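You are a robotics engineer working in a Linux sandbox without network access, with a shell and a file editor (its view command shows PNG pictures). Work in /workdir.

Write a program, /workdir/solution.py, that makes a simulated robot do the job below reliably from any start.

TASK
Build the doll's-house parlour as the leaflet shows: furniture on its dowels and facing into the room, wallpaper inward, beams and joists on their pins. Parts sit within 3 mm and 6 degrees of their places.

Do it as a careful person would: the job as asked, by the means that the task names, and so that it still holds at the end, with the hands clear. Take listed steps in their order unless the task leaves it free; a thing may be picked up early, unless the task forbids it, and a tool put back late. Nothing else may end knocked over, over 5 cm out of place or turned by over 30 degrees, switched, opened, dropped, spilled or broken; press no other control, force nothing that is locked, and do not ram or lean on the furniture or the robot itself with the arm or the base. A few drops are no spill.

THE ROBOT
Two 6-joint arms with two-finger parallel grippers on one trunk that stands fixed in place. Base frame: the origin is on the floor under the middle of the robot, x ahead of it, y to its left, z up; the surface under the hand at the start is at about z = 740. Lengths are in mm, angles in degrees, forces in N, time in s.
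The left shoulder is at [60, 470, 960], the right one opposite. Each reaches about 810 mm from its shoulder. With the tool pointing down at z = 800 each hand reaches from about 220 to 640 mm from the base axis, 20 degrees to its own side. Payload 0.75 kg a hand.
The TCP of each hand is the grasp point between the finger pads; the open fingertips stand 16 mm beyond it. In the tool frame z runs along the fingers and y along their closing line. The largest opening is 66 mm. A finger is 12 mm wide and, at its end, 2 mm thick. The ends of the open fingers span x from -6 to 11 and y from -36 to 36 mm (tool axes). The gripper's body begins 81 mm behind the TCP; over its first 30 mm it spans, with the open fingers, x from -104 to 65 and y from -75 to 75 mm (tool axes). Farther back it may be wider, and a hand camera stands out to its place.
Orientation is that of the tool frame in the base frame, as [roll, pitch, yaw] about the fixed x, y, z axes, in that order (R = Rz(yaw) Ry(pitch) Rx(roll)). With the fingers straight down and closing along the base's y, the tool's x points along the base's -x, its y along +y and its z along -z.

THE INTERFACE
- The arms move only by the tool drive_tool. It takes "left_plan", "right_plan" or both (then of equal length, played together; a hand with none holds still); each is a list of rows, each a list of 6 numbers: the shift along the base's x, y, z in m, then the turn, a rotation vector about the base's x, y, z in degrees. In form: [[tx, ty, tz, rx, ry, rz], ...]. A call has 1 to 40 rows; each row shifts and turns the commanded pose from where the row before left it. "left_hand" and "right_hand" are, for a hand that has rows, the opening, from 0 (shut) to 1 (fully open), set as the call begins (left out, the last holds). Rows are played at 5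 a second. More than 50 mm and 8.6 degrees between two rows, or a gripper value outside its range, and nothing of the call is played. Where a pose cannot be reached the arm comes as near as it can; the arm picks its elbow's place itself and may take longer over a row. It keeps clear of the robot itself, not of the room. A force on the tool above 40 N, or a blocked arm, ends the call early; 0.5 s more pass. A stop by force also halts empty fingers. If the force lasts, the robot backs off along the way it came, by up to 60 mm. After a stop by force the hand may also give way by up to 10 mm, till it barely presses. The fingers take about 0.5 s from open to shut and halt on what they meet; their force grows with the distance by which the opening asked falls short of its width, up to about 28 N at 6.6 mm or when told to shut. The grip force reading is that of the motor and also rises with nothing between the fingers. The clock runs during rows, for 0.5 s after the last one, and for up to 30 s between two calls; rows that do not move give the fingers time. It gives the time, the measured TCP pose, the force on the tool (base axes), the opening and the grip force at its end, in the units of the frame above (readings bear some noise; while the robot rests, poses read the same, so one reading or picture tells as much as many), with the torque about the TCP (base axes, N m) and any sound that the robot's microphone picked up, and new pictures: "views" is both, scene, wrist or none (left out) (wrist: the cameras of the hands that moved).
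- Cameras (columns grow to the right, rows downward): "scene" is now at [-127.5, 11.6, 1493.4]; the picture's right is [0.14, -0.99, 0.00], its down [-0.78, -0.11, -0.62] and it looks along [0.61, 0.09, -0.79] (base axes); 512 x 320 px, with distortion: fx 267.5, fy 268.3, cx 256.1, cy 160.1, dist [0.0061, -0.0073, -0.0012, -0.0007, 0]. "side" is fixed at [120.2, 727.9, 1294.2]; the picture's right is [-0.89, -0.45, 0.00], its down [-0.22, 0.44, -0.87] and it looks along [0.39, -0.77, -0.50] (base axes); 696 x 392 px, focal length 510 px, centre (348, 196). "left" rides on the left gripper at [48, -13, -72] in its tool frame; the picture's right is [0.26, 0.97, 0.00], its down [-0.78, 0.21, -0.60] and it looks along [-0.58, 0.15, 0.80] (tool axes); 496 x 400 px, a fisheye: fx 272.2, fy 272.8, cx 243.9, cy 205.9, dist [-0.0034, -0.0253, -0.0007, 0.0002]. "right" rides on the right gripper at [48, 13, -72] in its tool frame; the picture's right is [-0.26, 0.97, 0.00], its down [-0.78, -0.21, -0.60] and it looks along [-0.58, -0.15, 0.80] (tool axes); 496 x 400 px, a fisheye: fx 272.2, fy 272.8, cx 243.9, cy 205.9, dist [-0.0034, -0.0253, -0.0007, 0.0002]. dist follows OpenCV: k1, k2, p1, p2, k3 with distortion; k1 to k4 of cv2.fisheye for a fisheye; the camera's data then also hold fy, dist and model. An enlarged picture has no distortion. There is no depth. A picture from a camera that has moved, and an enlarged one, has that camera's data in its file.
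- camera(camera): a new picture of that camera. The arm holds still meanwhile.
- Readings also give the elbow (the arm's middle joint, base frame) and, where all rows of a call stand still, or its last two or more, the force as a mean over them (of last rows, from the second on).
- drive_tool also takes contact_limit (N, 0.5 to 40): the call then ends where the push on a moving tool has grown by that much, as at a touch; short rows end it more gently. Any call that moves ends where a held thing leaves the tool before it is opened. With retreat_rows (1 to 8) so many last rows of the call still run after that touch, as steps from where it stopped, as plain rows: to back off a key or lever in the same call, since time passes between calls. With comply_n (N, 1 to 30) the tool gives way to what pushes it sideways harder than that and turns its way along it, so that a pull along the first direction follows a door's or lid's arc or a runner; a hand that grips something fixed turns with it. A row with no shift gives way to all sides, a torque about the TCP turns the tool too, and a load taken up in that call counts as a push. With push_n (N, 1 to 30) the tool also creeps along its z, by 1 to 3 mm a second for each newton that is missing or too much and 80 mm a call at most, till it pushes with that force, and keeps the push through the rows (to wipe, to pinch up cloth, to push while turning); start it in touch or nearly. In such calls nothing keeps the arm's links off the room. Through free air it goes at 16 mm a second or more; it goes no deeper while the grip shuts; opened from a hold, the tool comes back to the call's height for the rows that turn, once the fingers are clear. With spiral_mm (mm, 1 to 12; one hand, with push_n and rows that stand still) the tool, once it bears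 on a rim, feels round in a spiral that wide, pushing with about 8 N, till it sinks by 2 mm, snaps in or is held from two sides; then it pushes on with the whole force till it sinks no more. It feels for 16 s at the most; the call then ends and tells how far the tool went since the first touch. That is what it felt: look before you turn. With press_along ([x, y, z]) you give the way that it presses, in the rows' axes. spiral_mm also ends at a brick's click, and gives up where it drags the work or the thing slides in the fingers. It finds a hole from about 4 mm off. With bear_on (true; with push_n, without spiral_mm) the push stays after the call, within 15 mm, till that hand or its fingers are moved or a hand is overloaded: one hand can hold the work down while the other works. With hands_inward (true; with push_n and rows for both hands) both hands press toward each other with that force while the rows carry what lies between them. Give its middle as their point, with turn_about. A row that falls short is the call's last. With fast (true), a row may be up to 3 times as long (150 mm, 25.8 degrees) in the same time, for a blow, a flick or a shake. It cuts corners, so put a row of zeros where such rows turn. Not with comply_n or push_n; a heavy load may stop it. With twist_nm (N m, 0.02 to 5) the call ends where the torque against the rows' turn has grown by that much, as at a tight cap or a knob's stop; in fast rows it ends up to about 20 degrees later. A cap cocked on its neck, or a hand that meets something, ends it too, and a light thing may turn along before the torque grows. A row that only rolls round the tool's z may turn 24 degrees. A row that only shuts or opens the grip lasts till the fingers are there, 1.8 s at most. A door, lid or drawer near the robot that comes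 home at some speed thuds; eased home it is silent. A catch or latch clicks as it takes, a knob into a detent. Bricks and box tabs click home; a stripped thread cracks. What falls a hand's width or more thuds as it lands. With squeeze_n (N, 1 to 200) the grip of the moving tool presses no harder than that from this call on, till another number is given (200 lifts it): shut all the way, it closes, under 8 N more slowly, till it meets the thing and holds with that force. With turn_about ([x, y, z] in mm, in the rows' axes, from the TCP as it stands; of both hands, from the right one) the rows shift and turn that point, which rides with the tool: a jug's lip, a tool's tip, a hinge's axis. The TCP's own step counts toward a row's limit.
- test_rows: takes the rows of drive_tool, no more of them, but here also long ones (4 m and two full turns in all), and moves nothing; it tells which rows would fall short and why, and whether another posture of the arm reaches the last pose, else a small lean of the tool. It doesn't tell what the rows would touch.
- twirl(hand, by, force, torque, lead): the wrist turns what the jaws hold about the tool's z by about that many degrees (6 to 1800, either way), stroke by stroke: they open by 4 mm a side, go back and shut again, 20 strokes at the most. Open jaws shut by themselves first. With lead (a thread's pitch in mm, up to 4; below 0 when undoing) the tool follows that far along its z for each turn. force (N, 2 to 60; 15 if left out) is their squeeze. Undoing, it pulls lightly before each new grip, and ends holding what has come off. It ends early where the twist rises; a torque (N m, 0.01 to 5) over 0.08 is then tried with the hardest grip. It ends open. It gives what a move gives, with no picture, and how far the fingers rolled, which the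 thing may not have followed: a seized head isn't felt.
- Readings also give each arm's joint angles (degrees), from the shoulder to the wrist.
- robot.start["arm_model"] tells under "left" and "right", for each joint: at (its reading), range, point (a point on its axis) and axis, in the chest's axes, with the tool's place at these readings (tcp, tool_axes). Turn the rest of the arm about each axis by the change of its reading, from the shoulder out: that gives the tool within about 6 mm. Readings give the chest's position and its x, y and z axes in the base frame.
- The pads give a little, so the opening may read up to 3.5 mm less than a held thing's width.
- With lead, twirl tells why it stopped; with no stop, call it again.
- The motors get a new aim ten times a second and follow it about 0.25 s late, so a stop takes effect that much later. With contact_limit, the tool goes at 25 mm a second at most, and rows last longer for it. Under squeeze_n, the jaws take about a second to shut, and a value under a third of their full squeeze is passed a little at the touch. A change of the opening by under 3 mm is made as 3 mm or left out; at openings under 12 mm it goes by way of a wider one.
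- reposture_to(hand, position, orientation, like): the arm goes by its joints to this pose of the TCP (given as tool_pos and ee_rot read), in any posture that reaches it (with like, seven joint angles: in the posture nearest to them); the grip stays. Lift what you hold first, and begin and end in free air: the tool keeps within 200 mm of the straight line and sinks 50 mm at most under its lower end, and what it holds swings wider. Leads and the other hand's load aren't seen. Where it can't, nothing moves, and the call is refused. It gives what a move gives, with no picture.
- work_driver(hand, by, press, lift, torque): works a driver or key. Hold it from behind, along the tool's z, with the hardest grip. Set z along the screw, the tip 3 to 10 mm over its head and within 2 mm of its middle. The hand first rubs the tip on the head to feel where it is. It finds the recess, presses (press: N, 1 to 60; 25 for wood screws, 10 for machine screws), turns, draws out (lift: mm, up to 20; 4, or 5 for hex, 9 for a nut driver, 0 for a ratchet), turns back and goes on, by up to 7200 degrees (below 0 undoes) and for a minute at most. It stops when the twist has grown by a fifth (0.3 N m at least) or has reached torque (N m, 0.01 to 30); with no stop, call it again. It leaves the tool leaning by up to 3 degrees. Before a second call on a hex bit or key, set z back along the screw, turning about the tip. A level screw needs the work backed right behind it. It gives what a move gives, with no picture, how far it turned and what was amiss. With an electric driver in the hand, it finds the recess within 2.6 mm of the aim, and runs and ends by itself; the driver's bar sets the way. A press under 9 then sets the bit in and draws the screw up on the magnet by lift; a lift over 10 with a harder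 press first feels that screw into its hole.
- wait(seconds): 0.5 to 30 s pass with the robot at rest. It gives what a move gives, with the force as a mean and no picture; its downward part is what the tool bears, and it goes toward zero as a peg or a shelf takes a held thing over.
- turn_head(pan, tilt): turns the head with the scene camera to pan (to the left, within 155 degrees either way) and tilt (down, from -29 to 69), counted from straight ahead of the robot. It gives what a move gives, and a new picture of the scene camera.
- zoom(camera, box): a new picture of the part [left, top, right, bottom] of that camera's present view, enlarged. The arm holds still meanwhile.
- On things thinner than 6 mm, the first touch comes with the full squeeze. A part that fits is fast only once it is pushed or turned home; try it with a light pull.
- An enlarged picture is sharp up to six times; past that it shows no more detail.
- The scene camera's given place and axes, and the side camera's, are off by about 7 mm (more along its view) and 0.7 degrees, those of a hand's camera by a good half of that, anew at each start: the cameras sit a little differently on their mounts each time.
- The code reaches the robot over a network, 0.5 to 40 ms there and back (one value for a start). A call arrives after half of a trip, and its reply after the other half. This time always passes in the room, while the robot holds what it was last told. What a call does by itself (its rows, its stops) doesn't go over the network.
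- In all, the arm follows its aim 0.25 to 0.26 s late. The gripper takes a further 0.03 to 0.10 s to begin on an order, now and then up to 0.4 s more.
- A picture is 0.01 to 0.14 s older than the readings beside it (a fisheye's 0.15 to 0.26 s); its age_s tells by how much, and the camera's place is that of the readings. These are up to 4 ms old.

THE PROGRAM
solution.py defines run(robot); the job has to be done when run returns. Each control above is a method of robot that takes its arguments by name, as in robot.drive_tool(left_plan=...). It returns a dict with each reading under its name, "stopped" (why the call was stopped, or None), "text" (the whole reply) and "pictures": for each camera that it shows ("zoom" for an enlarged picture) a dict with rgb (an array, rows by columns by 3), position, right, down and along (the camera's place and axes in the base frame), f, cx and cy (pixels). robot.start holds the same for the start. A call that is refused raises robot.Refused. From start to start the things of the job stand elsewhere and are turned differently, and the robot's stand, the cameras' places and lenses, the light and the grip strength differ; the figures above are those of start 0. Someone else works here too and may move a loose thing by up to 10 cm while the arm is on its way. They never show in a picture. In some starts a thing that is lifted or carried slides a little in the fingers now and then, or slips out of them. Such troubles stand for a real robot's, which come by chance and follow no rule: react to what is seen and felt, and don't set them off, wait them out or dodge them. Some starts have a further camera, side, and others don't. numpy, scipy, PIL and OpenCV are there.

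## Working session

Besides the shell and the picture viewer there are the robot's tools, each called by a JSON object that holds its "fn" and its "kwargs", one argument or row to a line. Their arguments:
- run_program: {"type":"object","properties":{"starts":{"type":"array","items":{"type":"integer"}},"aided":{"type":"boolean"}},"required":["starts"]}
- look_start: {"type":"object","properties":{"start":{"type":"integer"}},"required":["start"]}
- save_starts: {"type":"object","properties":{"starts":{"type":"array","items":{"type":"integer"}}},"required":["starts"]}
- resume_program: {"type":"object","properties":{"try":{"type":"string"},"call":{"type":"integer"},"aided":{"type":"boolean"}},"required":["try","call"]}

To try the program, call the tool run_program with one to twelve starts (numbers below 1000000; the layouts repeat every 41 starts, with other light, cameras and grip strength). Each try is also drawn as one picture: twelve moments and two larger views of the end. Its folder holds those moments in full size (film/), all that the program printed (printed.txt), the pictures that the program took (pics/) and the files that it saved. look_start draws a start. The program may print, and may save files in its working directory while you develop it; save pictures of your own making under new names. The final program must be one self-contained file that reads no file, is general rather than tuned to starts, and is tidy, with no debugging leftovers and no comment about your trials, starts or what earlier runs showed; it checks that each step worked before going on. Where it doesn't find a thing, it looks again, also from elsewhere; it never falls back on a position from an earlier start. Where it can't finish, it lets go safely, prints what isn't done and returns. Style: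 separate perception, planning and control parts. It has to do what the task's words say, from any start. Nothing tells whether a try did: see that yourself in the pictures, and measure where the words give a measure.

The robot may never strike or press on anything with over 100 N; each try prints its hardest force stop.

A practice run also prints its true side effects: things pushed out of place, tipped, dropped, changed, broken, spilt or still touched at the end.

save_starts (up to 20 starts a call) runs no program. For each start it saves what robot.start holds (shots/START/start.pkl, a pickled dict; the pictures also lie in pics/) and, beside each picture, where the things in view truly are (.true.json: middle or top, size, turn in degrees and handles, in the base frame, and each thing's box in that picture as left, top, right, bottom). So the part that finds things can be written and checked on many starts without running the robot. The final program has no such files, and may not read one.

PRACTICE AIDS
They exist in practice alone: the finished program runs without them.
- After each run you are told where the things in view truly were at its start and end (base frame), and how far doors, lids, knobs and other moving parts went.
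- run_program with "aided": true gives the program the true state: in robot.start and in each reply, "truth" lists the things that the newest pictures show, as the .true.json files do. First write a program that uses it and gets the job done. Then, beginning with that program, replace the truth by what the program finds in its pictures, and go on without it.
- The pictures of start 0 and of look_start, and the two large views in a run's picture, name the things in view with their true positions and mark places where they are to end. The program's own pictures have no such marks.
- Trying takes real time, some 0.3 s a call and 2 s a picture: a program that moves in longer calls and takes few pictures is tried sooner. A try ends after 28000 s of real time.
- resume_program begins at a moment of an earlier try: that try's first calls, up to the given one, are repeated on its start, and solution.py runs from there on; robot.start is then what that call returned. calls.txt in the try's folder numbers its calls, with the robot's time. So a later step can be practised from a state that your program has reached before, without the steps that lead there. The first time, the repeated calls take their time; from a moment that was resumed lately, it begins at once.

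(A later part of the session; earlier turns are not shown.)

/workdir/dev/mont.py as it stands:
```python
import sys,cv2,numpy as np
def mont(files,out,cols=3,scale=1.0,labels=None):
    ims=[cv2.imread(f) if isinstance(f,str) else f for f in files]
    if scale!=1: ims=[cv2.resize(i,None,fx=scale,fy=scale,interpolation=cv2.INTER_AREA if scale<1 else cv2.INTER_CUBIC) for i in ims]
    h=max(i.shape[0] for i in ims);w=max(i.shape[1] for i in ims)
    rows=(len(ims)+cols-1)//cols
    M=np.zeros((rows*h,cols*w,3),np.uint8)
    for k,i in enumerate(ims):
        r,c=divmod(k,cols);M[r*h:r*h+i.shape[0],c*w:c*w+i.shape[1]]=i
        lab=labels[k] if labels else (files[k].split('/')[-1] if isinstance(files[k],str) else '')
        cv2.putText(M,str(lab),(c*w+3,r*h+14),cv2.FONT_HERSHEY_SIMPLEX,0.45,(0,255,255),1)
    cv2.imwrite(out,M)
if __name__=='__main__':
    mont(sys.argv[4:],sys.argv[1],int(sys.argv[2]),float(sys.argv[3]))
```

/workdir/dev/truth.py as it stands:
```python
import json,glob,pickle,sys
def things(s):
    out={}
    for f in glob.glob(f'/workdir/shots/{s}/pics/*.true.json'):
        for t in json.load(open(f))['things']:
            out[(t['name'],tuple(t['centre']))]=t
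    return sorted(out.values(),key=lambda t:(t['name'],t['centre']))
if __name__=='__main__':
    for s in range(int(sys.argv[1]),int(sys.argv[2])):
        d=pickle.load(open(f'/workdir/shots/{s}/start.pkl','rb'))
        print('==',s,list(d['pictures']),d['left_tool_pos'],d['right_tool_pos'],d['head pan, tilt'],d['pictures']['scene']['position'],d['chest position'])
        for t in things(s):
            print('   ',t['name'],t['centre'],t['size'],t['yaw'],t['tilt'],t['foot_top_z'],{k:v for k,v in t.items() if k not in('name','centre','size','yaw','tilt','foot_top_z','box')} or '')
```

```bash
cd /workdir; cat src/44_job.py src/46_build.py
```

```text
# ======================================================================================
# Control: handling one part
# ======================================================================================

class Handler:
    """Picks a part up, passes it from hand to hand and sets it, checking each stage by sight."""

    # How a part may have slid in the fingers, as (angle, drop): the likely ways, and the others.
    SLIDES = ([(0, 0), (-13, 2), (13, 2), (0, 7), (-13, 7), (13, 7)],
              [(0, 16), (0, 26), *itertools.product((-28, 28, -44, 44, -62, 62), (0, 12))])

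    def __init__(self, world, planner, eyes, finder, mover):
        self.world, self.planner, self.eyes, self.finder, self.mover = world, planner, eyes, finder, mover

    def _lose(self, part):
        self.world.forget(part)
        return Trouble(f"the {part.name} is not where it was")

    def _head_view(self, part):
        return self.eyes.from_head(apply(part.pose, part.shape.points))

    def _in_fingers(self, part, at, slide):
        """Covariance of a held part's pose, given how far it may have slid along the pads."""
        tool = self.world.tool(part.holder)
        axes = np.kron(np.eye(2), tool[:3, :3])
        local = spread_of((slide, 0.65, slide), (1.3, 1.5 * slide, 1.3))
        return repivot(axes @ local @ axes.T, apply(tool, PAD), apply(at, part.shape.middle))

    def holds(self, part):
        return part.holder.opening > max(part.hold.width - 6, 0.8)

    def watch(self, part, reply=None, helped=False, extra=()):
        """Measure how a part lies in the fingers, maybe with the help of the other hand's camera. Returns the views."""
        hand = part.holder
        if not self.holds(part):
            raise Trouble(f"the {part.name} has slipped from the {hand.name} hand")
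        views = [self.eyes.from_hand(hand, reply), self._head_view(part), *extra]
        if helped:
            views.append(self.eyes.from_hand(self.world.other(hand)))
        tool, thought = self.world.tool(hand), part.pose
        closing, pads = tool[:3, 1], apply(tool, PAD)
        for slides in self.SLIDES:
            rivals = [motion(np.r_[drop * (closing[2] * closing - Z), angle * closing], pads) @ thought for angle, drop in slides]
            sighting = self.finder.locate(part, views, self._in_fingers(part, part.pose, 0.9),
                                          [(at, self._in_fingers(part, at, 3.5)) for at in rivals])
            if sighting.clear:
                break
        if sighting.absent:
            raise Trouble(f"the {part.name} does not show in the {hand.name} hand")
        return views

    def _check_approach(self, part, view):
        """Make sure that a part and its neighbours are still where they were, before the fingers go among them."""
        near = [p for p in self.world.loose() if np.linalg.norm(p.middle - part.middle) < 130 + p.shape.radius]
        gone = self.finder.gone(near, [view, self.eyes.from_head(np.vstack([apply(p.pose, p.shape.points) for p in near]))])
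        for moved_part in gone:
            self.world.forget(moved_part)
        if gone:
            raise Trouble(f"the {gone[0].name} has been moved")

    def _close_on(self, part, hold):
        """Bring the open fingers round a part, by sight, and shut them."""
        hand, mover, grasp, planned = hold.hand, self.mover, hold.grasp @ skewing(hold.skew), part.pose
        reply = mover.travel(hand, part.pose @ grasp @ pose(-STAND_OFF * Z), hold.opening, look=True,
                             check=None if part.holder else lambda view: self._check_approach(part, view))
        views = [self.eyes.from_hand(hand, reply)]
        if part.holder:
            doubt = spread_of(2.5, 2.5)
            self.watch(part, extra=views)
        else:
            doubt = part.doubt
            if self.finder.locate(part, views + [self._head_view(part)], doubt, flips=True).absent:
                raise self._lose(part)
        if np.linalg.norm(gap(planned @ grasp, part.pose @ grasp) * (1, 1, 1, 0.7, 0.7, 0.7)) > 11:
            raise Trouble(f"the {part.name} lies otherwise than was thought")
        for back, share in ((14, 0.3), (0, 0.15), (0, 0.15), (0, 0.15)):
            goal = part.pose @ grasp @ pose(-back * Z)
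            if (np.abs((inverse(goal) @ self.world.tool(hand))[:3, 3]) < (1.8, 1.3, 1.8)).all():
                break
            self.finder.locate(part, [self.eyes.from_hand(hand, mover.glide(hand, goal, look=True))], doubt * share)
        reached = inverse(part.pose) @ self.world.tool(hand) @ skewing(-hold.skew)
        off = apply(inverse(hold.grasp) @ reached, PAD)[1]
        if abs(off) < 5 and weakness_of(part.name, (reached @ pose(-off * Y))[None], hold.width)[0] < hold.weakness + 3:
            mover.open_to(hand, 0)
            mover.open_to(hand, 0)
            if max(hold.width - 5, 0.8) < hand.opening < hold.width + 4.5 + 0.3 * abs(hold.skew):
                return
        self.planner.failures[hand].append(part.pose @ hold.grasp)
        mover.open_to(hand, hold.opening)
        mover.glide(hand, self.world.tool(hand) @ pose(-STAND_OFF * Z))
        raise Trouble(f"the fingers missed the {part.name}")

    def _take(self, part, hold):
        """Shut the fingers on a part, and reckon that the pads square and centre it."""
        self._close_on(part, hold)
        grip = inverse(self.world.tool(hold.hand)) @ part.pose
        square = motion(np.r_[0, 0, 0, np.degrees(np.cross(grip[:3, :3] @ hold.grasp[:3, 1], Y))], PAD) @ grip
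        part.holder, part.hold, part.grip = hold.hand, hold, shifted(square, -apply(square, apply(hold.grasp, PAD))[1] * Y)
        self.world.refresh()

    def pick(self, part, hold):
        self._take(part, hold)
        tool, rise = self.world.tool(hold.hand), self.planner.way_out(part)
        self.watch(part, self.mover.glide(hold.hand, shifted(tool, (rise - 14) * Z), shifted(tool, rise * Z) @ pose(-4 * Z),
                                          step=4, free=False, look=True))

    def pass_over(self, part, hold, meeting):
        giver, opening, mover = part.holder, part.hold.opening - 4, self.mover
        mover.travel(giver, meeting @ inverse(part.grip))
        self._take(part, hold)
        mover.open_to(giver, opening)
        mover.glide(giver, self.world.tool(giver) @ pose(-45 * Z), step=7)
        self.watch(part, helped=True)

    def _hover(self, part, place):
        """Bring a held part over its place, and see how it lies in the fingers. Returns its Landing and the views."""
        for _ in range(3):
            landing = self.planner.landing(part, place)
            if landing is None:
                break
            hover = landing.at(place.entry + HOVER + 8)
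            views = self.watch(part, self.mover.travel(part.holder, hover @ inverse(part.grip), look=True))
            if difference(part.name, part.pose, hover) < 5:
                return landing, views
        raise Trouble(f"the {part.name} has shifted in the fingers")

    def _let_go(self, part, rest):
        """Open the fingers and draw them back. Returns what the hand then sees."""
        hand = part.holder
        self.mover.relax(hand)
        self.mover.open_to(hand, max(part.hold.width, hand.opening) + 7)
        part.holder, part.pose, tool = None, rest, self.world.tool(hand)
        return self.eyes.from_hand(hand, self.mover.glide(
            hand, shifted(tool, Z) @ pose(-14 * Z), shifted(tool, 4 * Z) @ pose(-36 * Z), look=True))

    def put_down(self, part, place):
        landing, _ = self._hover(part, place)
        self.mover.carry(part, landing.seat, step=4, press=3)
        if self.finder.locate(part, [self._let_go(part, landing.seat), self._head_view(part)], STANDING).absent:
            raise self._lose(part)

    def lay_aside(self, part):
        """Lower a held part, turned as it is, onto a free spot of the mat."""
        rest = self.planner.free_spot(part)
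        if rest is not None:
            self.mover.travel(part.holder, shifted(rest, 15 * Z) @ inverse(part.grip))
            self.mover.carry(part, rest, step=4, press=2)
            self._let_go(part, rest)

    def _post_watcher(self, part, place, landing, views):
        """Send the free hand to where its camera best shows a held part's foot over its place."""
        watcher = self.world.other(part.holder)
        tools = [landing.at(height) @ inverse(part.grip) @ pose(-back * Z)
                 for height, back in ((landing.early, 0), (landing.early, 30), (place.entry, 0))]
        vantages = self.planner.vantages(watcher, apply(landing.at(place.entry + 12), (0, 0, part.shape.low[2])), tools)
        if vantages:
            self.mover.travel(watcher, self.eyes.best_vantage(watcher, vantages, part, views), FULL_OPENING)

    def _engage(self, part, landing):
        """Centre a part just over what takes it, and feel it in. Returns whether it has sunk."""
        mover, entry = self.mover, landing.entry

        def sunk():
            return landing.height_of(part) < entry - min(entry / 2, 4)

        self.watch(part, mover.carry(part, landing.at(entry + HOVER), look=True), helped=True)
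        for _ in range(3):
            hover = landing.at(entry + HOVER - 1)
            if np.linalg.norm(gap(hover, part.pose)[:2]) < 0.8:
                break
            mover.carry(part, hover)
        mover.carry(part, landing.at(entry - 2), step=3, press=5.5)
        for radii in ((0.8, 3), (3, 5.5)):
            if not sunk():
                mover.circle(part, landing.at(entry - 2), radii)
        return sunk()

    def _lower(self, part, landing):
        """Lower an engaged part by stages, and wriggle it where it sticks. Returns whether it is seen to be down."""
        mover, stalls = self.mover, 0
        while stalls < 3:
            aim = max(landing.height_of(part) - 14, landing.early)
            limit = aim + (5 if aim else 2)
            mover.carry(part, landing.at(aim), free=False, press=0 if aim else 3 + 3 * stalls)
            if aim == landing.early or landing.height_of(part) > limit:
                self.watch(part, helped=True)
            if landing.height_of(part) > limit:
                stalls += 1
                mover.circle(part, landing.at(landing.height_of(part) - 1), (0.8, 3))
            elif aim == landing.early:
                goal = landing.at(landing.height_of(part))
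                for _ in range(2):
                    if np.linalg.norm(gap(goal, part.pose)[:2]) > 1.5:
                        mover.carry(part, goal, free=False)
                return difference(part.name, goal, part.pose) < 6
        return False

    def fit(self, part, place):
        landing, views = self._hover(part, place)
        self._post_watcher(part, place, landing, views)
        self.watch(part, helped=True)
        for _ in range(6):
            if self._engage(part, landing) and self._lower(part, landing):
                break
            heights = np.arange(min(landing.height_of(part) + 6, place.entry), place.entry + 1, 20)
            self.mover.carry(part, *map(landing.at, heights), landing.at(place.entry + HOVER), free=False)
        else:
            raise Trouble(f"the {part.name} does not go in")
        watcher = self.world.other(part.holder)
        views = [self._let_go(part, landing.seat), self.eyes.from_hand(watcher), self._head_view(part)]
        hung = [(shifted(landing.seat, rise * Z), SEATED) for rise in np.arange(6, landing.early + 7, 6)]
        if self.finder.locate(part, views, SEATED, hung, flips=True).absent:
            raise self._lose(part)
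        if not place.takes(part):
            raise Trouble(f"the {part.name} does not sit right")

    def inspect(self, part):
        """Measure a part that lies free, with the head and each free hand from its best vantage. Returns a Sighting."""
        world, views = self.world, [self._head_view(part)]
        for hand in world.hands:
            vantages = [] if world.load(hand) else self.planner.vantages(hand, part.middle, [world.tool(world.other(hand))])
            if vantages:
                with contextlib.suppress(Trouble):
                    vantage = self.eyes.best_vantage(hand, vantages, part, views)
                    views.append(self.eyes.from_hand(hand, self.mover.travel(hand, vantage, FULL_OPENING, look=True)))
                    self.mover.rest(hand)
        return self.finder.locate(part, views, SEATED, [(part.pose, 3 * SEATED + STANDING)])

    def bring(self, part, place, plan):
        for _ in range(9):
            if not part.holder:
                self.pick(part, plan.holds[0])
            elif len(plan.holds) > 1:
                self.pass_over(part, plan.holds[1], plan.meetings[0])
            elif plan.place is not place:
                self.put_down(part, plan.place)
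            else:
                return self.fit(part, place)
            plan = self.planner.plan(part, place)
            if plan is None:
                break
        raise Trouble(f"no way to bring the {part.name} to its place")


# ======================================================================================
# Control: the job as a whole
# ======================================================================================

def looking(side, x, y, z, heading, tilt):
    """A tool pose in the kit frame, given as for the left hand, that points down and somewhat inward."""
    return pose((x, y * side, z), turn(-heading * side * Z) @ turn(-tilt * Y) @ np.diag([-1.0, 1, -1]))


class Builder:
    """Follows the leaflet step by step, and recovers from what goes wrong."""

    ATTEMPTS = 7
    LOOKOUTS = [(-75, 75, 230, 30, 25), (-130, 250, 230, 0, 15), (-130, 450, 200, 0, 15), (-30, 300, 250, 0, 35),
                (-170, 60, 200, 60, 5), (20, 150, 260, 60, 35)]

    def __init__(self, world, eyes):
        self.world, self.eyes = world, eyes
        self.planner, self.finder = Planner(world), Finder(world, eyes)
        self.mover = Mover(world, self.planner, eyes)
        self.handler = Handler(world, self.planner, eyes, self.finder, self.mover)

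    def _look_from(self, hand, lookout, opening=FULL_OPENING):
        """Take a hand to a lookout, or as near to it from its own side as it can go."""
        for retreat in (0, 50, 100, 150):
            tool = shifted(looking(hand.side, *lookout), retreat * np.array([-0.2, hand.side, 0]))
            if self.planner.comfortable(hand, tool):
                with contextlib.suppress(Trouble):
                    return self.mover.travel(hand, tool, opening, look=True)
        raise Trouble(f"the {hand.name} hand cannot reach its lookout")

    def _warm_up(self, hand):
        """Let a hand see its own fingers and the floor from two sides, to learn its errors."""
        replies = [self._look_from(hand, (-75, 75, 200, 30, 25))]
        replies += [self.mover.open_to(hand, opening, look=True) for opening in (40, 18)]
        self.eyes.calibrate(hand, replies)
        self.eyes.from_hand(hand, replies[-1])
        with contextlib.suppress(Trouble):
            self.eyes.from_hand(hand, self._look_from(hand, (-100, 130, 210, 70, 35), 50))
        self.mover.rest(hand)

    def prepare(self):
        self.finder.check_slots()
        self.finder.find_missing(self.finder.overview())
        for hand in self.world.hands:
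            self._warm_up(hand)
        if self.finder.missing():
            self._seek_by_hand()

    def _seek_by_hand(self):
        for hand in self.world.hands:
            for lookout in self.LOOKOUTS:
                if self.finder.missing() and not self.world.load(hand):
                    with contextlib.suppress(Trouble):
                        self.finder.find_missing([self.eyes.from_hand(hand, self._look_from(hand, lookout))])
            if not self.world.load(hand):
                self.mover.rest(hand)

    def _seek(self):
        """Look for the parts that are missing: with the head, the arms out of its way, and then with the hands."""
        for hand in self.world.hands:
            if not self.world.load(hand):
                self.mover.rest(hand)
        self.finder.find_missing(self.finder.overview())
        if self.finder.missing():
            self._seek_by_hand()

    def _take_stock(self):
        """Forget the parts that the head sees gone; those that were set get a closer look first. Returns whether any were."""
        parts, gone = [part for part in self.world.parts if not part.holder], []
        for band in (-1, 0, 1):
            group = [part for part in parts if np.clip(round(part.middle[1] / 280), -1, 1) == band]
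            if group:
                gone += self.finder.gone(group, [self.eyes.from_head(np.vstack([apply(p.pose, p.shape.points) for p in group]))])
        for part in gone:
            if not part.place or self.handler.inspect(part).absent:
                self.world.forget(part)
            elif not part.place.suits(part.pose, 1.3):
                self.world.unseat(part)
        return bool(gone)

    def _is_filled(self, place):
        """Whether a closer look shows that some part lies in a place after all."""
        for part in self.world.loose():
            if part.name == place.kind and place.suits(part.pose, 3):
                if self.handler.inspect(part).absent:
                    self.world.forget(part)
                elif place.takes(part):
                    return True
        return False

    def _recover(self):
        """After a trouble: see what the hands still hold, free them, and find what has gone astray."""
        for hand in self.world.hands:
            load = self.world.load(hand)
            if load and not self.handler.holds(load):
                self.world.forget(load)
                load = None
            if not load and not self.mover.resting(hand):
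                self.mover.open_to(hand, min(hand.opening + 10, FULL_OPENING))
                self.mover.rest(hand)
        self._take_stock()
        if self.finder.missing():
            self._seek()

    def _choose(self, place, step):
        """The best (part, plan) for a place, with an eye to a twin place that is still to be filled."""
        parts = ([part for part in self.world.parts if part.holder and part.name == place.kind]
                 or [part for part in self.world.loose() if part.name == place.kind])
        twins = [other for other in step if other is not place and other.kind == place.kind and not other.part]
        options = []
        for part in parts:
            plan = self.planner.plan(part, place)
            if plan:
                onward = self.planner.plan(parts[part is parts[0]], twins[0]) if len(parts) == 2 == len(twins) + 1 else plan
                options.append((plan.cost + (onward.cost if onward else 40), part, plan))
        if not options:
            raise Trouble(f"no way to bring a {place.kind} to its place" if parts else f"no {place.kind} was found")
        return min(options, key=lambda option: option[0])[1:]

    def _fill(self, place, step):
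        """One try at a place."""
        if not self._is_filled(place):
            part, plan = self._choose(place, step)
            self.handler.bring(part, place, plan)

    def build(self, steps):
        """Fill the first open place, again and again, until a last look shows none."""
        tries, troubled = {place: 0 for step in steps for place in step}, False
        while True:
            try:
                if troubled or all(place.part for place in tries):
                    self._recover()
                elif self._take_stock():
                    self._seek()
            except MISHAPS as mishap:
                print(f"While looking round: {mishap}")
            place, step = next(((place, step) for step in steps for place in step if not place.part), (None, None))
            if place is None or tries[place] >= self.ATTEMPTS:
                return
            tries[place], troubled = tries[place] + 1, False
            try:
                self._fill(place, step)
            except MISHAPS as mishap:
                troubled = True
                print(f"At the {place.kind}: {mishap}")

    def withdraw(self):
        """Set down whatever is still held, and take the hands clear."""
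        for hand in self.world.hands:
            with contextlib.suppress(*MISHAPS):
                if self.world.load(hand):
                    self.handler.lay_aside(self.world.load(hand))
            with contextlib.suppress(*MISHAPS):
                self.mover.rest(hand)


def set_up(robot):
    """Move the arms out of the head's view, and find the kit."""
    link = Link(robot)
    hands = [Hand(link, name) for name in SIDES]
    link.listeners += [hand.read for hand in hands]
    for hand in hands:
        hand.swing_to(backward(hand.side, rest_pose(hand.side)))
    for pan, tilt in ((0, 46), (0, 54), (-20, 46), (20, 46), (0, 36)):
        view = View(link.call("turn_head", pan=pan, tilt=tilt)["pictures"]["scene"])
        kit = find_kit(view)
        if kit is not None:
            world = World(kit, hands)
            link.listeners.append(world.refresh)
            return Builder(world, Eyes(link, world, view))
    raise Trouble("the kit was not found")


def run(robot):
    steps, builder = leaflet_steps(), None
    try:
        builder = set_up(robot)
        builder.prepare()
        builder.build(steps)
    except MISHAPS as mishap:
        print(f"Stopped: {mishap}")
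    if builder:
        builder.withdraw()
    undone = [place.kind for step in steps for place in step if not place.part]
    print("Not in place: " + ", ".join(undone) if undone else "The parlour is built.")
```

```bash
cd /workdir; cat dev/lg.sh dev/res.sh; cat dev/spy.py | head -120; cat dev/rec.py dev/x6.py dev/state.py; ls runs | tail -15
```

```text
#!/bin/sh
# lg.sh RUN START
cd /workdir; cat runs/$1_start$2/log.txt | cut -c1-190 | grep -v "^  File\|^    ~\|^    r=f" | sed 's/np.float64//g; s/  */ /g; s/\[ /[/g; s/ \]/]/g'
#!/bin/sh
# res.sh RUN START CALL
cd /workdir; echo "$1_start$2 $3" > dev/resume.txt; ./build.sh dev/spy.py dev/state.py dev/x6.py

# ---------------- development aids ----------------
import sys,pickle,time,os,traceback
np.set_printoptions(precision=2,suppress=True,linewidth=190)
OVERLAYS=os.path.exists('/workdir/dev/overlays')
_log=open('log.txt','w');_S={'n':0,'t':0,'calls':0};os.makedirs('ov',exist_ok=True)
def log(*a): print(*a,file=_log,flush=True)
KINDS={'fireplace':'fireplace','dresser':'dresser','clock':'clock','armchair':'armchair','table':'table','post':'post','long wall':'long wall','door':'door wall','window':'window wall','beam':'beam','joist':'joist'}
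def _draw(view,outs):
    im=(255*(view.rgb[...,::-1].clip(0,255)/255)**.6).astype(np.uint8);im=cv2.resize(im,None,fx=1.5,fy=1.5,interpolation=cv2.INTER_CUBIC)
    for o in outs:
        if not len(o): continue
        o.search(4);pl,su=o.match(np.zeros(len(o)),0.8)
        for q,s in zip(o.pixels,su): cv2.circle(im,tuple(np.rint(((q+.5)*1.5-.5)*4).astype(int)),3,(0,255,0) if s>0.08 else (0,0,255),-1,cv2.LINE_AA,2)
    return im
def _safe(f,*a,**k):
    try: return f(*a,**k)
    except Exception: log('SPYERR',traceback.format_exc()[-300:])
def _wrap(cls,name,after=None,before=None):
    f=getattr(cls,name)
    def g(*a,**k):
        st=_safe(before,*a,**k) if before else None
        r=f(*a,**k)
        if after: _safe(after,r,st,*a,**k)
        return r
    setattr(cls,name,g)
def _call(r,st,s,control,**k):
    _S['t']=r.get('time',_S['t']);_S['calls']+=1;_S['last']=r
    x=[l for l in r['text'].split('\n') if not any(l.startswith(p) for p in('time','left_','right_','left joints','right joints','chest','head pan'))]
    if control=='drive_tool' and any('pic' not in l for l in x): log('   TEXT',[l for l in x if 'pic' not in l])
_wrap(Link,'call',_call)
def _fh(r,st,s,h,*a,**k):
    d=gap(st,s.world.tool(h));sd=np.sqrt(np.diag(r.doubt))
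    if np.abs(d[:3]).max()>1.2 or sd[:3].max()>.45: log('    look',h.name[0],d,'sd',sd)
_wrap(Eyes,'from_hand',_fh,lambda s,h,*a,**k:s.world.tool(h))
def _ms(f,st,s,part,views,guesses):
    _S['n']+=1;n=_S['n']
    log('   fit#%d'%n,part.name,'held' if part.holder else 'free','d',gap(st,part.pose).round(1),f and ('sh %.2f b%.0f'%(f.share,f.backing),np.round(f.counts).astype(int).tolist()),'at',part.pose[:3,3].round(1),'lean %.1f yaw %.1f'%(lean_of(part.pose),yaw_of(part.pose)),globals().get('tdesc',lambda p:'')(part))
    if not OVERLAYS: return
    ims=[_draw(v,[s.eyes._outline(v,part)]) for v in views];H=max(i.shape[0] for i in ims)
    cv2.imwrite('ov/%03d.jpg'%n,np.hstack([np.pad(i,((0,H-i.shape[0]),(0,0),(0,0))) for i in ims]),[1,88])
_wrap(Finder,'_fit_best',_ms,lambda s,part,*a,**k:part.pose)
_wrap(Mover,'travel',lambda r,st,s,h,T,*a,**k:log('  travel',h.name[0],'err',gap(T,s.world.tool(h)),'q',h.q.round(),'t %.0f c%d'%(_S['t'],_S['calls'])))
_wrap(Mover,'glide',lambda r,st,s,h,*T,**k:log('  glide',h.name[0],'by',gap(st,T[-1])[:3].round(1),'err',gap(T[-1],s.world.tool(h)),'F',h.force,'op',h.opening),lambda s,h,*a,**k:s.world.tool(h))
_wrap(Handler,'_close_on',lambda r,st,s,p,h:log(' closed',h.hand.name,round(h.width,1),h.hand.opening,'c%d'%_S['calls']))
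def gdesc(h,P=np.eye(4)):
    T=P@h.grasp;z=T[:3,2];return '%s w%.0f at%s tilt%.0f az%.0f'%(h.hand.name[0],h.width,apply(h.grasp,PAD).round().astype(int),np.degrees(np.arccos(-z[2])),np.degrees(np.arctan2(z[1],z[0])))+(' skew%d'%h.skew if h.skew else '')
_wrap(Planner,'plan',lambda r,st,s,p,pl:log(' plan',p.name,r and '%.1f %s %s'%(r.cost,[gdesc(h,p.pose if k==0 else pl.pose) for k,h in enumerate(r.holds)],'' if r.place is pl else 'PARK %s'%r.place.pose[:3,3]),'%.1fs'%(time.time()-st)),lambda *a:time.time())
_wrap(Handler,'fit',lambda r,st,s,p,pl:log(' FITTED',p.name,(p.pose[:3,3]-pl.pose[:3,3]),'lean %.1f'%lean_of(p.pose),'t %.0f c%d'%(_S['t'],_S['calls'])),lambda s,p,pl:(dump(),log(' fit',p.name,pl.pose[:3,3],'c%d'%_S['calls'])))
_wrap(Handler,'_engage',lambda r,st,s,p,L:log(' ENGAGE',p.name,r,gap(L.seat,p.pose),'e%d s%d l%d'%(L.early,L.skew,L.lean),'c%d'%_S['calls']))
_wrap(Handler,'_lower',lambda r,st,s,p,L:log(' LOWER',p.name,r,gap(L.seat,p.pose),'c%d'%_S['calls']))
_wrap(Mover,'circle',lambda r,st,s,p,at,rad:log('  CIRCLE',rad,'from',st,'to',gap(at,p.pose)[:3]),lambda s,p,at,rad:gap(at,p.pose)[:3])
_wrap(Finder,'gone',lambda r,st,s,ps,v:r and log('  GONE',[(p.name,p.middle.round()) for p in r]))
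_wrap(Finder,'search',lambda r,st,s,k,v:log(' SEARCH',k,r and (r.middle.round(1),'lean %.0f yaw %.0f'%(lean_of(r.pose),yaw_of(r.pose))),'c%d'%_S['calls']))
_wrap(Builder,'_fill',None,lambda s,pl,step:(dump(),log('PART',pl.kind,'c%d'%_S['calls'],'cpu %.0f wall %.0f'%(time.process_time(),time.time()-_T0))))
_wrap(Handler,'inspect',lambda r,st,s,p:log(' INSPECT',p.name,r.__dict__,p.pose[:3,3],'c%d'%_S['calls']))
_wrap(Builder,'_recover',None,lambda s:(dump(),log('RECOVER','c%d'%_S['calls'])))
_T0=time.time();_print=print
def print(*a,**k):
    _print(*a,**k)
    if 'file' not in k: _print('PRINT',*a,file=_log,flush=True)
    if 'file' not in k and sys.exc_info()[0] not in (None,Trouble): log(traceback.format_exc())
def truth_parts(truth):
    w=min((t for t in truth if 'post' in t['name']),key=lambda t:t['centre'][1]);O=np.array([w['centre'][0]+145,w['centre'][1]-194,750.]);out=[]
    for t in truth:
        k=next(v for n,v in KINDS.items() if n in t['name']);R=turn(t['yaw']*Z)
        out.append(Part(k,pose(np.array(t['centre'])-O-R@SHAPES[k].middle,R),STANDING+spread_of(0,(0,2*('wall' in k),0))))
    return out

def dump():
    os.makedirs('st',exist_ok=True);pickle.dump(pack(_S['B'],_S['steps']),open('st/%d.pkl'%_S['calls'],'wb'))
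def resumed(link,steps):
    if 'arm_model' in link.robot.start and link.robot.start.get('time',1)==0: return None
    run_,call=open('/workdir/dev/resume.txt').read().split();_S['calls']=int(call)
    return unpack(pickle.load(open('/workdir/runs/%s/st/%s.pkl'%(run_,call),'rb')),link,steps)
_ot=Mover.open_to
def _ot2(hand,opening,*a,**k):
    r=_ot(hand,opening,*a,**k);log('  open',hand.name[0],round(opening,1),'->',hand.opening,'grip',r[hand.name+'_gripper_force'],'F',hand.force);return r
Mover.open_to=staticmethod(_ot2)
def _w(r,st,s,p,*a,**k):
    d=gap(pose(apply(st,apply(inverse(st),PAD)),st[:3,:3]),pose(apply(p.grip,apply(inverse(st),PAD)),p.grip[:3,:3]))
    if np.linalg.norm(d[:3])>2.5 or np.linalg.norm(d[3:])>4: log('  SLIDE',p.name,'tool axes',d,'down',s.world.tool(p.holder)[2,:3]*-1,'c%d'%_S['calls'])
_wrap(Handler,'watch',_w,lambda s,p,*a,**k:p.grip)

# ---------------- records for offline tuning (with the truth, when aided) ----------------
os.makedirs('rec',exist_ok=True);_S['truth']={};_S['rec']=0;_S['learn']=[]
def _kind(t): return next((v for n,v in KINDS.items() if n in t['name']),None)
def _tr(r,st,s,control,**k):
    for t in r.get('truth') or []:
        if 'O' not in _S: break
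        _S['truth'].setdefault(_S['calls'],[]).append(t)
    if 'O' not in _S and r.get('truth'):
        if os.path.exists('/workdir/dev/origin.txt') and _S['calls']>12: _S['O']=np.loadtxt('/workdir/dev/origin.txt')
        c=[t for t in r['truth'] if 'clock' in t['name']]
        if c and _S['calls']<12: _S['O']=np.array([round((c[0]['centre'][0]+92)/10)*10,round((c[0]['centre'][1]+352)/10)*10,750.]);log('ORIGIN',_S['O'])
_wrap(Link,'call',_tr)
def true_of(part):
    for c in range(_S['calls'],_S['calls']-3,-1):
        ts=[t for t in _S['truth'].get(c,[]) if _kind(t)==part.name]
        if ts:
            t=min(ts,key=lambda t:np.linalg.norm(t['centre']-_S['O']-part.middle))
            if np.linalg.norm(t['centre']-_S['O']-part.middle)<45 or c==_S['calls']-2: return dict(centre=t['centre']-_S['O'],yaw=t['yaw'],tilt=t['tilt'],age=_S['calls']-c)
def tdesc(part):
    t=true_of(part)
    return '' if t is None else 'ERR %s tilt %.0f/%d yaw %.0f/%d'%((part.middle-t['centre']).round(1),lean_of(part.pose),t['tilt'],yaw_of(part.pose),t['yaw'])
_MASKS={id(s):('f',k) for k,s in FINGER_MASKS.items()}|{id(s):('p',k) for k,s in PALM_MASKS.items()}|{id(s):('l',k) for k,s in LINK_MASKS.items()}
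def _vd(v): return {**v.__dict__,'rgb':v.rgb.astype(np.uint8),'masks':[(_MASKS[id(m.shape)],m.pose) for m in v.masks]}
def _snap(part,views):
    d=pack(_S['B'],_S['steps']);d['head']={**d['head'],'rgb':None};d['lenses']=[l and {**l,'rgb':None} for l in d['lenses']]
    return pickle.dumps(dict(state=d,index=_S['B'].world.parts.index(part),views=[_vd(v) for v in views],call=_S['calls']))
def _save(st,part,**k):
    _S['rec']+=1;d=pickle.loads(st);d.update(k,after=part.pose,truth=true_of(part));pickle.dump(d,open('rec/%03d.pkl'%_S['rec'],'wb'));return _S['rec']
def _loc(r,st,s,p,views,doubt,rivals=(),flips=False):
    t=true_of(p);bad=t is not None and t['age']<2 and (np.linalg.norm(p.middle-t['centre'])>2.5 or abs(lean_of(p.pose)-t['tilt'])>3.5)
    if bad or not r.clear: log('   rec%d'%_save(st,p,what='locate',doubt=doubt,rivals=rivals,flips=flips),p.name,'BAD'*int(bad),'' if r.clear else 'ABSENT' if r.absent else 'faint')
_wrap(Finder,'locate',_loc,lambda s,p,views,*a,**k:_snap(p,views))
def _gn(r,st,s,ps,views):
    for p in r: log('   rec%d'%_save(_snap(p,views),p,what='gone'),p.name,'GONE',tdesc(p))
_wrap(Finder,'gone',_gn)
def _ln(s,miss,heading,travel):
    _S['learn'].append((s.side,s.q.copy(),miss.copy(),heading.copy(),travel,s.slack[:,1].copy(),_S['calls']));pickle.dump(_S['learn'],open('learn.pkl','wb'))
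_wrap(Hand,'_learn',None,_ln)

def run(robot):
    steps=_S['steps']=leaflet_steps();B=None
    try:
        B=_S['B']=resumed(Link(robot),steps)
        if B is None: B=_S['B']=set_up(robot);B.prepare()
        B.build(steps)
    except Trouble as t: print('Stopped:',t)
    except Exception: log(traceback.format_exc());print('CRASH',traceback.format_exc()[-150:])
    if B: dump();B.withdraw()
    print([p.kind for s in steps for p in s if not p.part],'c%d cpu %.0f wall %.0f'%(_S['calls'],time.process_time(),time.time()-_T0))

# ---------------- dump and restore of the program's state ----------------
def pack(B,steps):
    w=B.world;places=[p for s in steps for p in s];vd=lambda v:{k:x for k,x in v.__dict__.items() if k not in('masks',)}
    return dict(reck=w.reckoning.__dict__,hands=[{k:x for k,x in h.__dict__.items() if k!='link'} for h in w.hands],
      parts=[{**{k:x for k,x in p.__dict__.items() if k not in('shape','holder','place','hold')},'hold':p.hold and {**p.hold.__dict__,'hand':None},'holder':p.holder and p.holder.name,'place':places.index(p.place) if p.place else None} for p in w.parts],
      head=vd(B.eyes.head_view),mounts=[B.eyes.mounts.get(h) for h in w.hands],lenses=[vd(B.eyes.lenses[h]) if h in B.eyes.lenses else None for h in w.hands])
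def unpack(d,link,steps):
    def mk(cls,x): o=cls.__new__(cls);o.__dict__.update(x);return o
    hands=[mk(Hand,{**h,'link':link}) for h in d['hands']];w=World(d['reck']['first_kit'],hands);w.reckoning.__dict__.update(d['reck'])
    places=[p for s in steps for p in s]
    for x in d['parts']:
        p=Part(x['name'],x['pose'],x['doubt']);p.__dict__.update(x);p.holder=next((h for h in hands if h.name==x['holder']),None)
        p.hold=x['hold'] and mk(Hold,{**x['hold'],'hand':p.holder})
        p.place=None if x['place'] is None else places[x['place']]
        if p.place: p.place.part=p
        w.parts.append(p)
    e=Eyes(link,w,mk(View,{**d['head'],'masks':[]}))
    for h,m,l in zip(hands,d['mounts'],d['lenses']):
        if l: e.mounts[h],e.lenses[h]=m,mk(View,{**l,'masks':[]})
    if link: link.listeners+=[h.read for h in hands]+[w.refresh]
    return Builder(w,e)
028_start66
028_start68
028_start69
029_start42
029_start47
029_start49
029_start53
029_start54
029_start55
029_start57
029_start58
029_start61
029_start66
029_start68
029_start69
```

```bash
cd /workdir; grep -n "has been moved" -B6 runs/029_start49/printed.txt | cut -c1-220 | head -70
```

```text
1:At the post: the post has been moved
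2:At the post: the post has been moved
3:At the post: the post has been moved
4:At the post: the post has been moved
5:At the post: the post has been moved
6:At the post: the post has been moved
7:At the post: the post has been moved
```

```bash
cd /workdir; dev/lg.sh 029 49 | grep -n "" | awk -F: '/PART post/{f=1} f' | head -50; cat dev/rl.py dev/lib.py
```

```text
265:PART post c240 cpu 105 wall 671
266: plan post 0.3 ['l w18 at[0 0 48] tilt20 az90'] 2.3s
267: plan post 0.7 ['l w18 at[0 0 85] tilt10 az-87'] 0.9s
268: plan post 0.3 ['l w18 at[0 0 48] tilt20 az-88'] 0.8s
269: plan post 5.3 ['l w18 at[6 0 62] tilt62 az-140'] 1.0s
270: look l [-0.94 0.06 0.89 0.2 0.41 0.07] sd [0.45 0.45 0.43 0.12 0.1 0.08]
271: travel l err [-2.16 -2.48 -1.24 0.05 0.05 -0.17] q [52. 23. 102. -10. 71. 149.] t 442 c244
272: fit#76 post free d [-0.3 -0.2 -0.2 -0.1 0.3 -1.9] ('sh 0.67 b184', [96, 37]) at [-145.1 193.9 13.9] lean 0.1 yaw -91.3 ERR [-0.2 -0.1 -0.1] tilt 0/0 yaw -91/-90
273: glide l by [3. 9.1 -18.4] err [-1.08 0.81 1.74 0.12 0.14 0.2] F [-0.5 0.2 -1.1] op 31.0
274: fit#77 post free d [-0.1 0.1 0. -0. 0.2 -0.2] ('sh 0.71 b151', [116]) at [-145.2 194. 14.] lean 0.1 yaw -91.5 ERR [-0.1 0.1 -0.] tilt 0/0 yaw -92/-90
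275: glide l by [1. 4.6 -14.9] err [0.48 2.44 0.7 0.17 0.19 0.04] F [0.1 0.4 -1.] op 31.0
276: fit#78 post free d [0.2 0.1 0. -0. -0.1 0.1] ('sh 0.71 b123', [90]) at [-145. 194.1 14.] lean 0.1 yaw -91.4 ERR [-0. 0.2 -0.] tilt 0/0 yaw -91/-90
277: glide l by [-0.5 -2. -0.5] err [1.22 0.81 0.52 -0.13 0.12 -0.03] F [0.9 -0.8 -2.2] op 31.0
278: fit#79 post free d [-0.3 -0. 0. -0.2 0. 1.4] ('sh 0.70 b109', [88]) at [-145.2 194.1 14.] lean 0.3 yaw -90.0 ERR [-0.2 0.4 0.] tilt 0/0 yaw -90/-90
279: glide l by [-1.3 -0.9 -0.5] err [-0.24 0.31 0.42 -0.02 0.13 -0.13] F [1.2 -0.7 -1.2] op 31.0
280: fit#80 post free d [-0.1 -0.1 0. -0.4 -0. 0.3] ('sh 0.70 b122', [97]) at [-145.4 194. 14.1] lean 0.7 yaw -89.7 ERR [-0.4 0.7 0.] tilt 1/0 yaw -90/-90
281: open l 0 -> 17.3 grip 20.8 F [0.9 -1.8 0.1]
282: open l 0 -> 17.3 grip 21.4 F [0.2 0.6 -0.1]
283: closed left 17.5 17.3 c251
284: glide l by [0. -1.3 31.8] err [1.21 -0.24 0.4 -0.1 -0.13 -0.13] F [1.1 -0.3 -0.3] op 17.3
285: fit#81 post held d [-0.2 -0. 0.6 -0.7 -0.3 0.6] ('sh 0.72 b146', [92, 12]) at [-144.5 192.5 46.9] lean 1.5 yaw -89.7 ERR [-0.7 0.9 -0.1] tilt 1/0 yaw -90/-90
286: plan post -1.3 ['l w18 at[0 0 48] tilt20 az90'] 0.5s
287: fit post [65. 100. 18.] c253
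288: travel l err [0.86 -2.11 -1.39 0.04 0.17 0.19] q [30. 46. 62. 23. 62. -68.] t 467 c255
289: fit#82 post held d [-0.5 -0.7 -0.7 -1.4 -0.1 -1.1] ('sh 0.74 b244', [99, 43]) at [64.6 97.5 40.] lean 1.3 yaw 89.0 ERR [-0.3 0.8 1.] tilt 1/1 yaw 89/90
290: travel r err [-4.26 3.3 1.71 0.04 0.02 0.25] q [70. 54. 46. -41. 64. 18.] t 471 c257
291: fit#83 post held d [0.4 0.1 0.1 0.2 -0.2 0.4] ('sh 0.68 b215', [101, 5, 33]) at [64.6 97.3 39.8] lean 1.3 yaw 89.4 ERR [-0.5 0.5 -0.2] tilt 1/1 yaw 89/90
292: glide l by [0.5 1.5 -5.8] err [1.21 0.57 1.9 0.05 0.15 0.18] F [1.2 0.3 -0.2] op 17.3
293: fit#84 post held d [-0. 0.2 0.3 -0.6 -0.1 0.3] ('sh 0.71 b209', [102, 33]) at [66. 100.3 36.1] lean 0.7 yaw 90.5 ERR [-1. 1. 0.1] tilt 1/0 yaw 90/90
294: glide l by [-1. -1. -3.1] err [-0.54 -1.13 0.27 0.08 0.06 -0.08] F [-0.1 -0.4 -0.6] op 17.3
295: glide l by [0.5 1.1 -0.3] err [0.53 0.22 0.19 -0.04 -0.24 -0.11] F [0.1 0.5 -1.] op 17.3
296: glide l by [-0.5 -0.2 -6.2] err [-0.48 -0.06 1.69 -0.29 -0.09 -0.01] F [2.2 -1.2 0.4] op 17.3
297: CIRCLE (0.8, 3) from [-0.39 -0.34 1.68] to [-2.31 0.84 -2.74]
298: ENGAGE post True [-2.31 0.84 6.26 0.12 0.33 -0.06] e0 s0 l0 c267
299: glide l by [2. -0.7 -6.3] err [-0.14 -0.06 0.28 -0.02 0.1 -0.11] F [-0.7 1. 1.8] op 17.3
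300: fit#85 post held d [-0. 0.1 0.1 0.6 0.2 -1.5] ('sh 0.67 b162', [100, 23]) at [65.2 99.3 18.] lean 0.6 yaw 88.3 ERR [-0.6 -0.2 -0.] tilt 1/1 yaw 88/90
301: LOWER post True [0.17 -0.66 -0.03 0.52 0.28 -1.73] c271
302: open l 24.5 -> 24.2 grip 0.1 F [-1.9 1.7 -0.1]
303: glide l by [0.4 11.8 38.] err [-0.19 -1.51 1.71 -0.15 -0.16 0.03] F [1.6 -1. 0.3] op 24.2
304: fit#86 post free d [0.1 -0. -0.7 -0.2 -0.1 0.3] ('sh 0.70 b309', [101, 54, 38]) at [65.1 100. 17.3] lean 0.2 yaw 90.3 ERR [-0. 0.1 -0.7] tilt 0/0 yaw 90/90
305: FITTED post [0.06 -0.04 -0.7] lean 0.2 t 494 c276
306:PART post c279 cpu 118 wall 768
307: plan post 4.0 ['l w18 at[0 0 92] tilt30 az-180', 'r w18 at[0 0 48] tilt70 az0'] 1.4s
308: plan post 4.0 ['l w18 at[0 0 92] tilt70 az-89', 'r w18 at[0 0 48] tilt70 az90'] 1.3s
309: plan post 5.8 ['l w18 at[6 0 48] tilt42 az-139', 'r w18 at[0 0 92] tilt90 az-90'] 1.2s
310: look l [-1.83 0.32 -4.83 0.83 0.08 -0.35] sd [0.61 0.43 0.49 0.08 0.12 0.05]
311: GONE [('post', array([-107., 377., 17.]))]
312: rec4 post GONE ERR [37.6 26.7 -52.4] tilt 102/0 yaw 49/-90
313:PRINT At the post: the post has been moved
314:RECOVER c281
from lib import *
def rec(run,start,n):
    d=pickle.load(open('/workdir/runs/%03d_start%d/rec/%03d.pkl'%(run,start,n),'rb'));steps=leaflet_steps()
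    B=unpack(d['state'],None,steps);views=[]
    for v in d['views']:
        o=View.__new__(View);o.__dict__.update(v);o.rgb=np.float32(v['rgb'])
        o.masks=[Body('m',{'f':FINGER_MASKS,'p':PALM_MASKS,'l':LINK_MASKS}[a][k],T) for (a,k),T in v['masks']];views.append(o)
        if 'tint' not in v: o.tint=np.array([-.15,.12,.07]);o.balance(FIXTURES+B.world.parts+o.masks)
    return d,B,B.world.parts[d['index']],views
def tile(B,part,v,size=330,truth=None,g=0.55,marks=True):
    px=v.project(apply(part.pose,part.shape.points));px=np.clip(px,0,v.size);c=(px.min(0)+px.max(0))/2;h=max(np.ptp(px,axis=0).max()/2*1.25+10,40);k=size/(2*h)
    M=np.array([[k,0,size/2-k*c[0]],[0,k,size/2-k*c[1]]])
    im=cv2.warpAffine((255*(v.rgb[...,::-1].clip(0,255)/255)**g).astype(np.uint8),M,(size,size),flags=cv2.INTER_CUBIC)
    o=B.eyes._outline(v,part)
    if len(o) and marks:
        o.search(4);pl,su=o.match(np.zeros(len(o)),0.8)
        for q,s in zip(o.pixels,su): cv2.circle(im,tuple(np.rint((M@np.r_[q,1])*4).astype(int)),3,(0,255,0) if s>0.08 else (0,0,255),-1,cv2.LINE_AA,2)
    return im
if __name__=='__main__':
    run,start=int(sys.argv[1]),int(sys.argv[2]);ims=[];labs=[]
    for n in map(int,sys.argv[3:]):
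        d,B,p,views=rec(run,start,n);p.pose=d['after']
        for k in range(3):
            ims.append(tile(B,p,views[k]) if k<len(views) else np.zeros((330,330,3),np.uint8));labs.append('%d %s'%(n,(p.middle-d['truth']['centre']).round() if d['truth'] else '') if k==0 else '')
    mont(ims,'/workdir/v/a.png',6 if len(ims)>6 else 3,1,labs)
import sys,glob,pickle,time,os,json
sys.path.insert(0,'/workdir/dev')
for _f in sorted(glob.glob('/workdir/src/*.py')): exec(compile(open(_f).read(),_f,'exec'))
exec(os.environ.get('SET',''))
from mont import mont
from truth import things
np.set_printoptions(precision=2,suppress=True,linewidth=170)
def origin(s):
    w=[t for t in things(s) if 'post' in t['name']]
    return pose((w[0]['centre'][0]+145,w[0]['centre'][1]-194,750))
def start(s): return pickle.load(open(f'/workdir/shots/{s}/start.pkl','rb'))
def draw(view,outs,scale=2):
    im=cv2.resize(view.rgb[...,::-1].clip(0,255).astype(np.uint8),None,fx=scale,fy=scale,interpolation=cv2.INTER_CUBIC)
    for o in outs:
        if not len(o): continue
        o.search(4);pl,su=o.match(np.zeros(len(o)),0.8)
        for q,s in zip(o.pixels,su):
            cv2.circle(im,tuple(np.rint(((q+.5)*scale-.5)*4).astype(int)),3,(0,255,0) if s>0.08 else (0,0,255),-1,cv2.LINE_AA,2)
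    return im
gam=lambda im:(255*(im/255.)**0.6).astype(np.uint8)
KINDS={'fireplace':'fireplace','dresser':'dresser','clock':'clock','armchair':'armchair','table':'table','post':'post','long wall':'long wall','door':'door wall','window':'window wall','beam':'beam','joist':'joist'}
def pointing(az,tilt,roll=0): return turn(az*Z)@turn(-tilt*Y)@np.diag([-1.,1,-1])@turn(roll*Z)
class FakeHand:
    def __init__(s,n):
        s.name,s.side,s.opening=n,SIDES[n],66;s.q=backward(s.side,pose((330,480*s.side,1040),pointing(0,0)))
def fake_world(s):
    K=origin(s);w=World(K,[FakeHand(n) for n in SIDES])
    for t in things(s):
        k=next(v for n,v in KINDS.items() if n in t['name']);R=turn(t['yaw']*Z)
        w.parts.append(Part(k,pose(np.array(t['centre'])-K[:3,3]-R@SHAPES[k].middle,R),spread_of(2,2)))
    return w
def gdesc(h,P=np.eye(4)):
    T=P@h.grasp;z=T[:3,2];return '%s w%.0f at%s tilt%.0f az%.0f'%(h.hand.name[0],h.width,apply(h.grasp,PAD).round().astype(int),np.degrees(np.arccos(-z[2])),np.degrees(np.arctan2(z[1],z[0])))
exec(open('/workdir/dev/state.py').read())
def load(run,call=None):
    run=glob.glob('/workdir/runs/%03d_*'%run)[0];call=call or max(int(f[:-4]) for f in os.listdir(run+'/st'));steps=leaflet_steps()
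    return unpack(pickle.load(open('%s/st/%d.pkl'%(run,call),'rb')),None,steps),steps
```

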